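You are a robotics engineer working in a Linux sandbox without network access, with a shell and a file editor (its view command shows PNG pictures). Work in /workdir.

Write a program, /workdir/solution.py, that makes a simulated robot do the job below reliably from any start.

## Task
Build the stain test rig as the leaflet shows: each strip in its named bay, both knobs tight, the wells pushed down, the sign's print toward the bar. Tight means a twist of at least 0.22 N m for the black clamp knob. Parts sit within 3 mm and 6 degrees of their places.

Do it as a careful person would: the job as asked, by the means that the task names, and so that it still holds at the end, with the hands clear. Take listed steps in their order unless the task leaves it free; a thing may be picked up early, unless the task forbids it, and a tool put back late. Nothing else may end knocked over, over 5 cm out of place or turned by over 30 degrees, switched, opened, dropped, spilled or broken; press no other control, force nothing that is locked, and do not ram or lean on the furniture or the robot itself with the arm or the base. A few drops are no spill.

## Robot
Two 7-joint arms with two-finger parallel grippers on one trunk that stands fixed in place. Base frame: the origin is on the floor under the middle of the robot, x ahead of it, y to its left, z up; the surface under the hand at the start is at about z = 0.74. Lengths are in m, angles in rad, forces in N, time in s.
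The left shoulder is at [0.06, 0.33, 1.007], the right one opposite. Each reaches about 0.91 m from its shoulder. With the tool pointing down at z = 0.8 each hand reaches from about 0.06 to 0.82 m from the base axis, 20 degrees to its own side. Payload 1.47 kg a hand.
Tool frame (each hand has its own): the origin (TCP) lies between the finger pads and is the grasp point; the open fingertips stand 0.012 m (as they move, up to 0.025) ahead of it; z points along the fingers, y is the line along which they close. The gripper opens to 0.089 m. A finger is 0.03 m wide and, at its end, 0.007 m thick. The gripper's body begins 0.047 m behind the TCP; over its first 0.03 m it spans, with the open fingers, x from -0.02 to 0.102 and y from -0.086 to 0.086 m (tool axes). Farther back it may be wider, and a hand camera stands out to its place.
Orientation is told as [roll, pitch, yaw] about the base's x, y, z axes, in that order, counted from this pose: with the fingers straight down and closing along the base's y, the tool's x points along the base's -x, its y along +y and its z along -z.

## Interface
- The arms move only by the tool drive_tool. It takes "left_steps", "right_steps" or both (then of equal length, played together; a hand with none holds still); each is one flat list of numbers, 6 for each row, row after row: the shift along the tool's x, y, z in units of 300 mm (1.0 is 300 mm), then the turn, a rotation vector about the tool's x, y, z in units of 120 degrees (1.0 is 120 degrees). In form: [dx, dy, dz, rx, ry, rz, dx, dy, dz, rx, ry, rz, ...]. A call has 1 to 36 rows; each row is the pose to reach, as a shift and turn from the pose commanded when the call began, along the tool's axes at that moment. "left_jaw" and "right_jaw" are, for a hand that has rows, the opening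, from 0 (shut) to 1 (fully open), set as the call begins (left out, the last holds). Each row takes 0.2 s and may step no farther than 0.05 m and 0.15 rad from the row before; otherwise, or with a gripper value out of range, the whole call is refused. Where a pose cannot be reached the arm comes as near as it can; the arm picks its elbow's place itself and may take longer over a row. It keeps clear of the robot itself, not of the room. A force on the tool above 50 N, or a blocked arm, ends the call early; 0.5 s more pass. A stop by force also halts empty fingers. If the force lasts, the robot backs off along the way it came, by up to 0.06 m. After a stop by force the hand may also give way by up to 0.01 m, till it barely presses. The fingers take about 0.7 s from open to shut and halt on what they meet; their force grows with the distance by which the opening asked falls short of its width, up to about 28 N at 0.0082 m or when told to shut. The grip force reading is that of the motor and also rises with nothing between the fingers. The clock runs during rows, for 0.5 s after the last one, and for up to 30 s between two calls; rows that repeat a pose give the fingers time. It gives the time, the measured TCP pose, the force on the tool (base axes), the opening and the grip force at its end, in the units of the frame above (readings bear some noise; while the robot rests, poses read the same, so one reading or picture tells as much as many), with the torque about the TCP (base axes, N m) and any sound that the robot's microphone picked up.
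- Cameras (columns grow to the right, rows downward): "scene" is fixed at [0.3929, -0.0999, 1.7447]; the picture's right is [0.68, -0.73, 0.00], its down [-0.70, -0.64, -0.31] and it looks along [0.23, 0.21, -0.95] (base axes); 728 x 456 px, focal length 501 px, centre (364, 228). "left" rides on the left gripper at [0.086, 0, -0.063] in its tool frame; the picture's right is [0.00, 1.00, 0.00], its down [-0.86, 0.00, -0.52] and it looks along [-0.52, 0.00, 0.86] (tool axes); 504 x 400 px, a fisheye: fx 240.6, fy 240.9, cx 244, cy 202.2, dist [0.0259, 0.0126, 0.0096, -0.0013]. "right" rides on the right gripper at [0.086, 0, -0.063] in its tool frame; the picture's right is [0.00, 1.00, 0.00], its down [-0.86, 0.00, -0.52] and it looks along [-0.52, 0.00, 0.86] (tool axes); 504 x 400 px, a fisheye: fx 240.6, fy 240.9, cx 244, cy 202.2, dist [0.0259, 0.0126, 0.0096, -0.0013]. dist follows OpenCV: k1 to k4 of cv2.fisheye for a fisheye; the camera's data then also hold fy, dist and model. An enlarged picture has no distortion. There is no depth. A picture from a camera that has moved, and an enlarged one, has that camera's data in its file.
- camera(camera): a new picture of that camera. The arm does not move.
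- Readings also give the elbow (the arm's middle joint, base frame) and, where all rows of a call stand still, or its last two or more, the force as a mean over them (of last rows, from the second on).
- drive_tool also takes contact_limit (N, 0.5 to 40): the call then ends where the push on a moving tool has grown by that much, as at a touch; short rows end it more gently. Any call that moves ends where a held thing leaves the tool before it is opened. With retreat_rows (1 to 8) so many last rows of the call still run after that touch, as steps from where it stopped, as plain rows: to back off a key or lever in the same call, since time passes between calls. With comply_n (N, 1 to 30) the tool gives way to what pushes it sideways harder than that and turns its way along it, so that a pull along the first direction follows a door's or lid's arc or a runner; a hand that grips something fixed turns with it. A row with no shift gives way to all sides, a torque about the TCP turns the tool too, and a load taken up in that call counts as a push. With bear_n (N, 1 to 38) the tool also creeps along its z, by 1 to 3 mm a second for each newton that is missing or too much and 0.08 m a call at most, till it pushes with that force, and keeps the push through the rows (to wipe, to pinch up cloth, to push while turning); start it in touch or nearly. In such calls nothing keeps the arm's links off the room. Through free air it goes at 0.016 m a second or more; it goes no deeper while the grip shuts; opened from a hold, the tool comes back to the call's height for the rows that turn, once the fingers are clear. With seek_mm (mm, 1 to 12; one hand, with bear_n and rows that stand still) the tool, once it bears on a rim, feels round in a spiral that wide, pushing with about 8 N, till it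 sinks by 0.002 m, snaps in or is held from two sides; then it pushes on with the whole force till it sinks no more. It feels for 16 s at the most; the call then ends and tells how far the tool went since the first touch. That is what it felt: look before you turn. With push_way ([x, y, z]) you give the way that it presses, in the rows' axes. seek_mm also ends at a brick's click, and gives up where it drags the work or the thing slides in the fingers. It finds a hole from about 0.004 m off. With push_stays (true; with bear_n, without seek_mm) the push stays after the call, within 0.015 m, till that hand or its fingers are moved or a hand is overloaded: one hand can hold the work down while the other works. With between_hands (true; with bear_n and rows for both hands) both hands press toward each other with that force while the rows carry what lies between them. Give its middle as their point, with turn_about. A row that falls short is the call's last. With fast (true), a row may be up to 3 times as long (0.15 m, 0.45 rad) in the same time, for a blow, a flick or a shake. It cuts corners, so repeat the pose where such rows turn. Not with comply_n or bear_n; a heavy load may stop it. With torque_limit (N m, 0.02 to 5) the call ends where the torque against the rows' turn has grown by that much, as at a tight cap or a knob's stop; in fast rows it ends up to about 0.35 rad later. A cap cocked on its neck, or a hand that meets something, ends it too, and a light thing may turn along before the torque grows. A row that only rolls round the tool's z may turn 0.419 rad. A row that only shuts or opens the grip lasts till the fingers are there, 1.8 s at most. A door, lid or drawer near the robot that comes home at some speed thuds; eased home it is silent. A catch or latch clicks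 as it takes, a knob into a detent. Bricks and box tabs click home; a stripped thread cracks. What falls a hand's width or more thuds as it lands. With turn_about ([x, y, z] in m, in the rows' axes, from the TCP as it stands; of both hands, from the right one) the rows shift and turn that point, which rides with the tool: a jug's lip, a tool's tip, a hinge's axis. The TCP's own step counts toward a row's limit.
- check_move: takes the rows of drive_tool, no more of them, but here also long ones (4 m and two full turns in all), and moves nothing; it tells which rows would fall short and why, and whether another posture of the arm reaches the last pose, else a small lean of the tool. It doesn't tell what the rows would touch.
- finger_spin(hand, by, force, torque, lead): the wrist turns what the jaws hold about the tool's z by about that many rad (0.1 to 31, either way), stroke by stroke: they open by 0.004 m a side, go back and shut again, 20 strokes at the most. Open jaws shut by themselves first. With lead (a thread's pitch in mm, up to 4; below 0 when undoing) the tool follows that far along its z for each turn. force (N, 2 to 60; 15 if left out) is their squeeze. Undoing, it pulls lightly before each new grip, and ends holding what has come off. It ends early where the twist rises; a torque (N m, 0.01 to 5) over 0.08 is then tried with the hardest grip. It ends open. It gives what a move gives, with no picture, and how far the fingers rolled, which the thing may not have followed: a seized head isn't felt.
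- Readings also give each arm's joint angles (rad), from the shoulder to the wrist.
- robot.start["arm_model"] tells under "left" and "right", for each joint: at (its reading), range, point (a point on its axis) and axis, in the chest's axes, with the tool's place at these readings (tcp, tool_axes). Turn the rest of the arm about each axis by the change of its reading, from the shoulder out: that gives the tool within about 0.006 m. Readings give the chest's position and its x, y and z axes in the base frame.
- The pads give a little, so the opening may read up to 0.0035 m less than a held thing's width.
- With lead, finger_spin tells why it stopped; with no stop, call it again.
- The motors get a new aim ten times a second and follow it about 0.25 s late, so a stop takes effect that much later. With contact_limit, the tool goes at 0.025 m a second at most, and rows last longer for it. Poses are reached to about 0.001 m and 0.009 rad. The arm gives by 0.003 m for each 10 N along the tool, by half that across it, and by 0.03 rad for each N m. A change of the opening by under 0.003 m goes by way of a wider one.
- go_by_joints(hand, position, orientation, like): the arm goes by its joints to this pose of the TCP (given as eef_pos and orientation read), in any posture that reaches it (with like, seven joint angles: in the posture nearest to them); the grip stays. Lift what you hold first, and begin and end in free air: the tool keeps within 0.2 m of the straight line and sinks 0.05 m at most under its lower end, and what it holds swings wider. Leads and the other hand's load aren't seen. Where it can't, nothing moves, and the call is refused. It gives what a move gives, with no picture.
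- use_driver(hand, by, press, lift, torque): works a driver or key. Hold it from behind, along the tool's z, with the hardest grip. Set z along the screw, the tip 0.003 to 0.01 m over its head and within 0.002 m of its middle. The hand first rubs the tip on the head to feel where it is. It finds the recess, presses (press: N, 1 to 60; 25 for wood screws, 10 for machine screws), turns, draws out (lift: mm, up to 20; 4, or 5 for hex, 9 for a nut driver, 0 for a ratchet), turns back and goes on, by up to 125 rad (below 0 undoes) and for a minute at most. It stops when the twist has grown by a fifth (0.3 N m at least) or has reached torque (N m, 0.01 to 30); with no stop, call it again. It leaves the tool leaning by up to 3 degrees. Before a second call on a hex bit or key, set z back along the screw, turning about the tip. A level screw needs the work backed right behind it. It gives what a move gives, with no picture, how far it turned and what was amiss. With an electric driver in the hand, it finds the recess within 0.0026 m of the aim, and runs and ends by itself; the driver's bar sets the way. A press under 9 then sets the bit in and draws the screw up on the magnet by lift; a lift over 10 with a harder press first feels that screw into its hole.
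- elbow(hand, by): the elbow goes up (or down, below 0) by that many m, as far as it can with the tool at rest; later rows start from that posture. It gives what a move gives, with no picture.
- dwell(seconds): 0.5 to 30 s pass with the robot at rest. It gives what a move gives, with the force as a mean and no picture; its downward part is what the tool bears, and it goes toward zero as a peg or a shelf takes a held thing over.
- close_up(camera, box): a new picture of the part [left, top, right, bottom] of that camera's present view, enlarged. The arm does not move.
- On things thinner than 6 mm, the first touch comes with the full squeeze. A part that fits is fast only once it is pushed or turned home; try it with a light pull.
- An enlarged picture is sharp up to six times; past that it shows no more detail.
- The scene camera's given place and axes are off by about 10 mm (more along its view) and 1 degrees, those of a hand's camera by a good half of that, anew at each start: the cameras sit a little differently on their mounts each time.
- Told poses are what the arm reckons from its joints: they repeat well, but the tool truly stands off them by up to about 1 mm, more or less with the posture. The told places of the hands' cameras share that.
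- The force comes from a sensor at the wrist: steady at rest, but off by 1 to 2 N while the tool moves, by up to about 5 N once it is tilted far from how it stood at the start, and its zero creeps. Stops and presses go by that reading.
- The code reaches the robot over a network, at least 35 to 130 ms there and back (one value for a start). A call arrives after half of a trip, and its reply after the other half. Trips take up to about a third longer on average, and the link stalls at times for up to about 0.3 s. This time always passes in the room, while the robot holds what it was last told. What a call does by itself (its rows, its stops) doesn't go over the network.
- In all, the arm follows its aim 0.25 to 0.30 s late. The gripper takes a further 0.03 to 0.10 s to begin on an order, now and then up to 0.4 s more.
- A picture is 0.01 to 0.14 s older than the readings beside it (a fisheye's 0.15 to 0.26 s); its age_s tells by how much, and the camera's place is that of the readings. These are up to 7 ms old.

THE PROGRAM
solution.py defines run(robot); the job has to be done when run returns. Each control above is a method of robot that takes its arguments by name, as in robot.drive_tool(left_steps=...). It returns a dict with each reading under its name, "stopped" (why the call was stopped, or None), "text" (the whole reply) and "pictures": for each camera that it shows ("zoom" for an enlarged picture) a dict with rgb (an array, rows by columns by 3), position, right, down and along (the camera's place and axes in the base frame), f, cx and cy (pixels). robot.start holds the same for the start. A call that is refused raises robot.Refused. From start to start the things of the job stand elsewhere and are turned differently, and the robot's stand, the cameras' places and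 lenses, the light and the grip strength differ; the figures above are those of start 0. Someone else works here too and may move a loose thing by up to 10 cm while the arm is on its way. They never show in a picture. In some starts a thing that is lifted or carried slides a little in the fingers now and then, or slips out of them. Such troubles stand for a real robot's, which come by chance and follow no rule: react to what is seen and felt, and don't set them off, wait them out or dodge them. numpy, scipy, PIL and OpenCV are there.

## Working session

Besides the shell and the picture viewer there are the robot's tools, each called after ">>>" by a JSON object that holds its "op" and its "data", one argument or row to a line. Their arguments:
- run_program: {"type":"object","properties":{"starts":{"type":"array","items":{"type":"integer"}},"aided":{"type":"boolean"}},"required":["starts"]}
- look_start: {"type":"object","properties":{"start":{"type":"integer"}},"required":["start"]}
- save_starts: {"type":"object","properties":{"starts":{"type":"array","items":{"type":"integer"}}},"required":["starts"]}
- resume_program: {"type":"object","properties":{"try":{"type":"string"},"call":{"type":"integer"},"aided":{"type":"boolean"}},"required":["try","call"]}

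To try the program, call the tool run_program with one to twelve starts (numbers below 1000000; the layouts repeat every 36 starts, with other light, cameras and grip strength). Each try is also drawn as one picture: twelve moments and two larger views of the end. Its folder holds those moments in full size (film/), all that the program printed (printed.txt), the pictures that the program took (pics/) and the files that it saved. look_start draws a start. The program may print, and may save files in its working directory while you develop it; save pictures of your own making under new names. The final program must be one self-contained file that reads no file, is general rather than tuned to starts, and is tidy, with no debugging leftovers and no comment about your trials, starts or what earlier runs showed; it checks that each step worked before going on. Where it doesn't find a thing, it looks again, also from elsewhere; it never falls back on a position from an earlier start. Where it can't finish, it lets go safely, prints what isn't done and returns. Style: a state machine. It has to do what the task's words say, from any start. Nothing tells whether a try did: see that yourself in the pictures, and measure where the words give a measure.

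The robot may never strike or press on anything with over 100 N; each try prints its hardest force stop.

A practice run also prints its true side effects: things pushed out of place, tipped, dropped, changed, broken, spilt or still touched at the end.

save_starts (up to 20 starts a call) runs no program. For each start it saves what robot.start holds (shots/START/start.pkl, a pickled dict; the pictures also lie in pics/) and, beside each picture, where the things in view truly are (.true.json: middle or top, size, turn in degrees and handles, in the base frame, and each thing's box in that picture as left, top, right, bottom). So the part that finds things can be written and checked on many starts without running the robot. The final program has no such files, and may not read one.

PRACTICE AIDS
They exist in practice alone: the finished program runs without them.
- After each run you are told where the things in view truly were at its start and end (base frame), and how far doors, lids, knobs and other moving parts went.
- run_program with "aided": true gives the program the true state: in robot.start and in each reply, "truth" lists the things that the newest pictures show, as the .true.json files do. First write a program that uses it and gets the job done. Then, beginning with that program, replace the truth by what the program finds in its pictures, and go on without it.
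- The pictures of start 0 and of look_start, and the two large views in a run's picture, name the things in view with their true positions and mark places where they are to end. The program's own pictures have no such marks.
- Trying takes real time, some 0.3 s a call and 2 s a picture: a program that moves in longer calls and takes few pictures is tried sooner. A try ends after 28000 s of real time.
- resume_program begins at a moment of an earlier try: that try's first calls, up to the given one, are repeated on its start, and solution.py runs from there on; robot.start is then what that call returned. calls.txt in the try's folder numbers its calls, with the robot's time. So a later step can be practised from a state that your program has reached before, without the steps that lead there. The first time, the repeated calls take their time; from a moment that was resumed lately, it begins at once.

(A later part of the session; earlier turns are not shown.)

View /workdir/view/final_122.png

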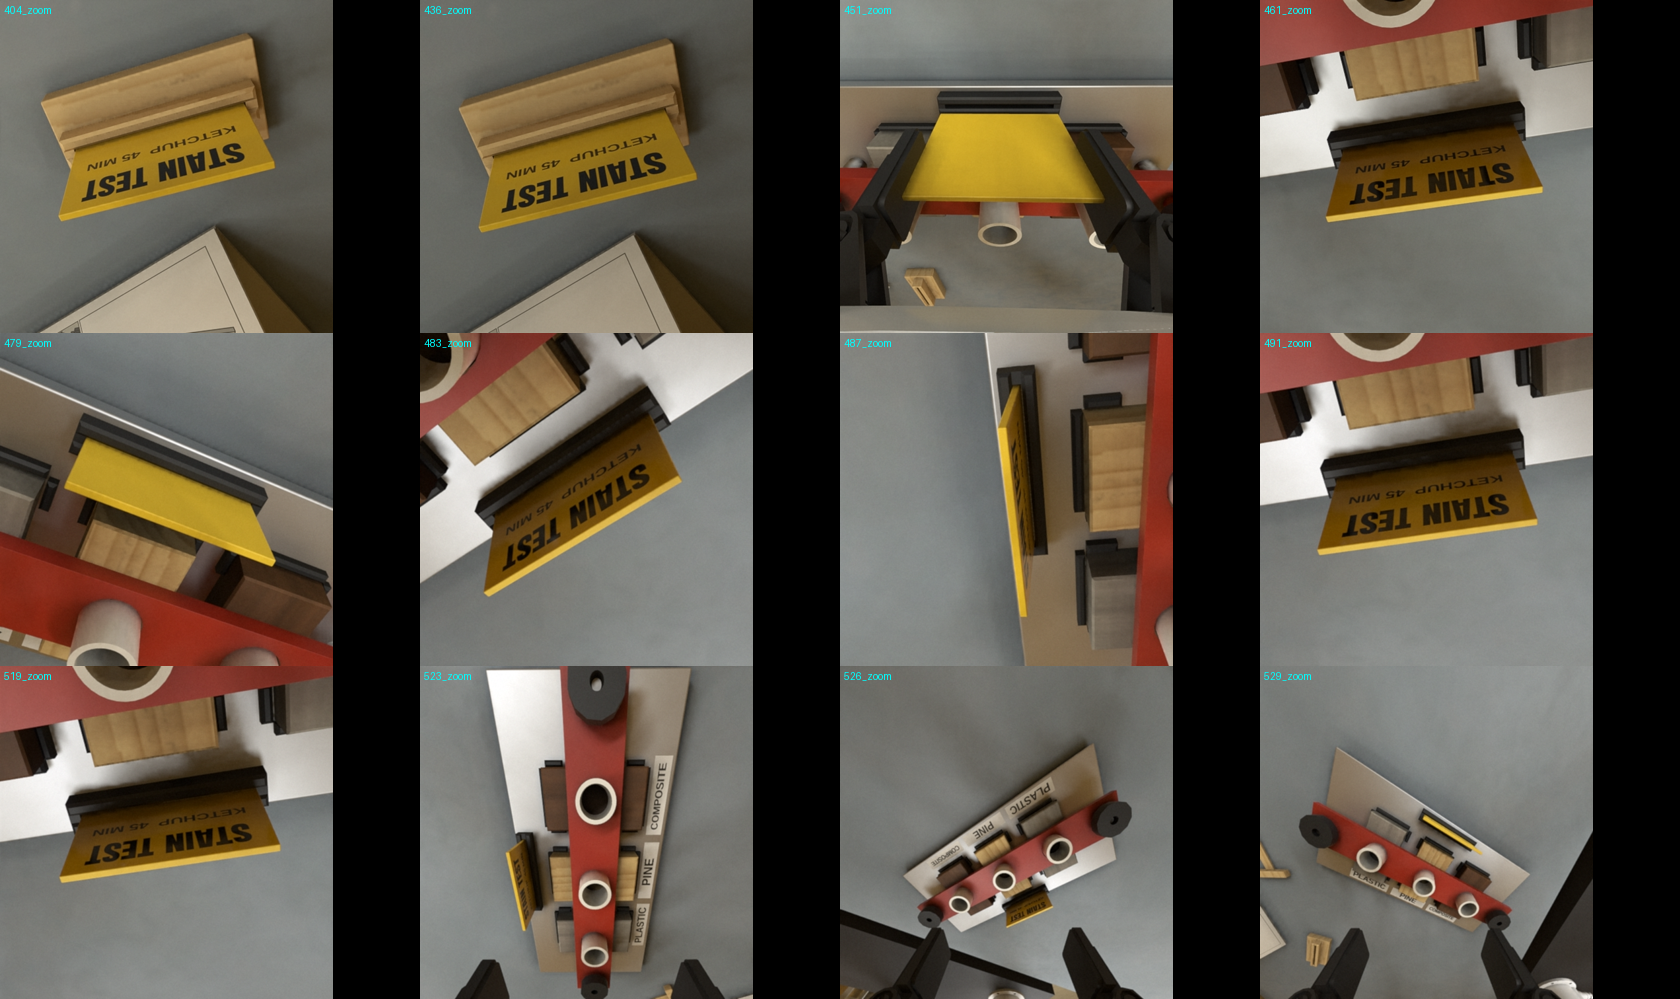

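View /workdir/runs/040_start125/film.png

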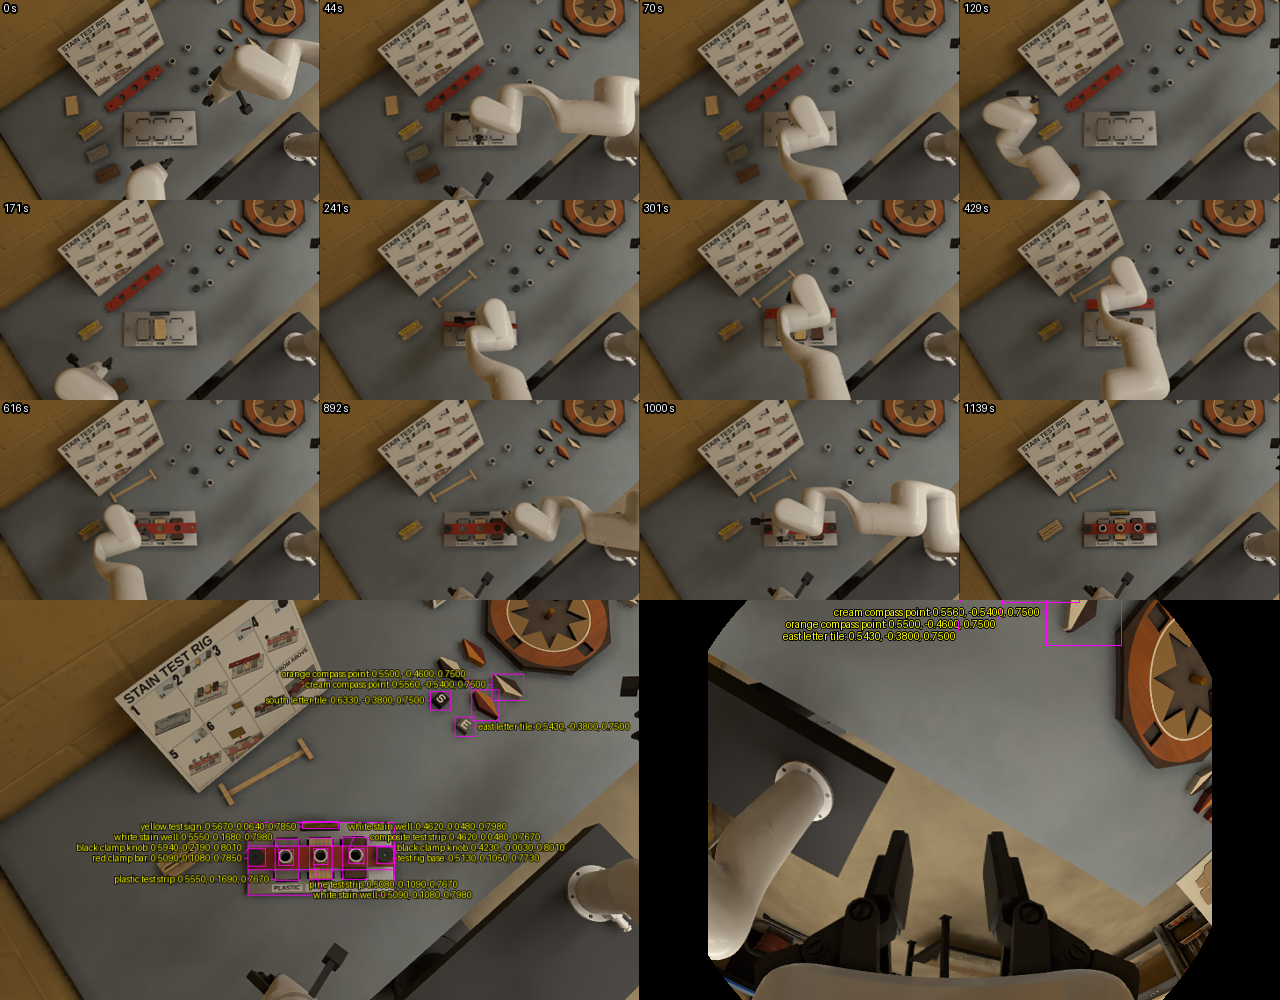

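```bash
cd /workdir && cmp solution.py runs/040_start116/solution.py && cmp solution.py runs/039_start114/solution.py && echo "solution.py is the tested file"; for k in "left the tool" "closed to" "met something" "does not sit" "The rig is built" "Not done"; do echo "$k: $(cat runs/039_*/printed.txt runs/040_*/printed.txt | grep -c "$k") times in $(grep -l "$k" runs/039_*/printed.txt runs/040_*/printed.txt | wc -l) tries"; done
```

```text
solution.py is the tested file
left the tool: 9 times in 7 tries
closed to: 2 times in 2 tries
met something: 2 times in 2 tries
does not sit: 1 times in 1 tries
The rig is built: 14 times in 14 tries
Not done: 0 times in 0 tries
```

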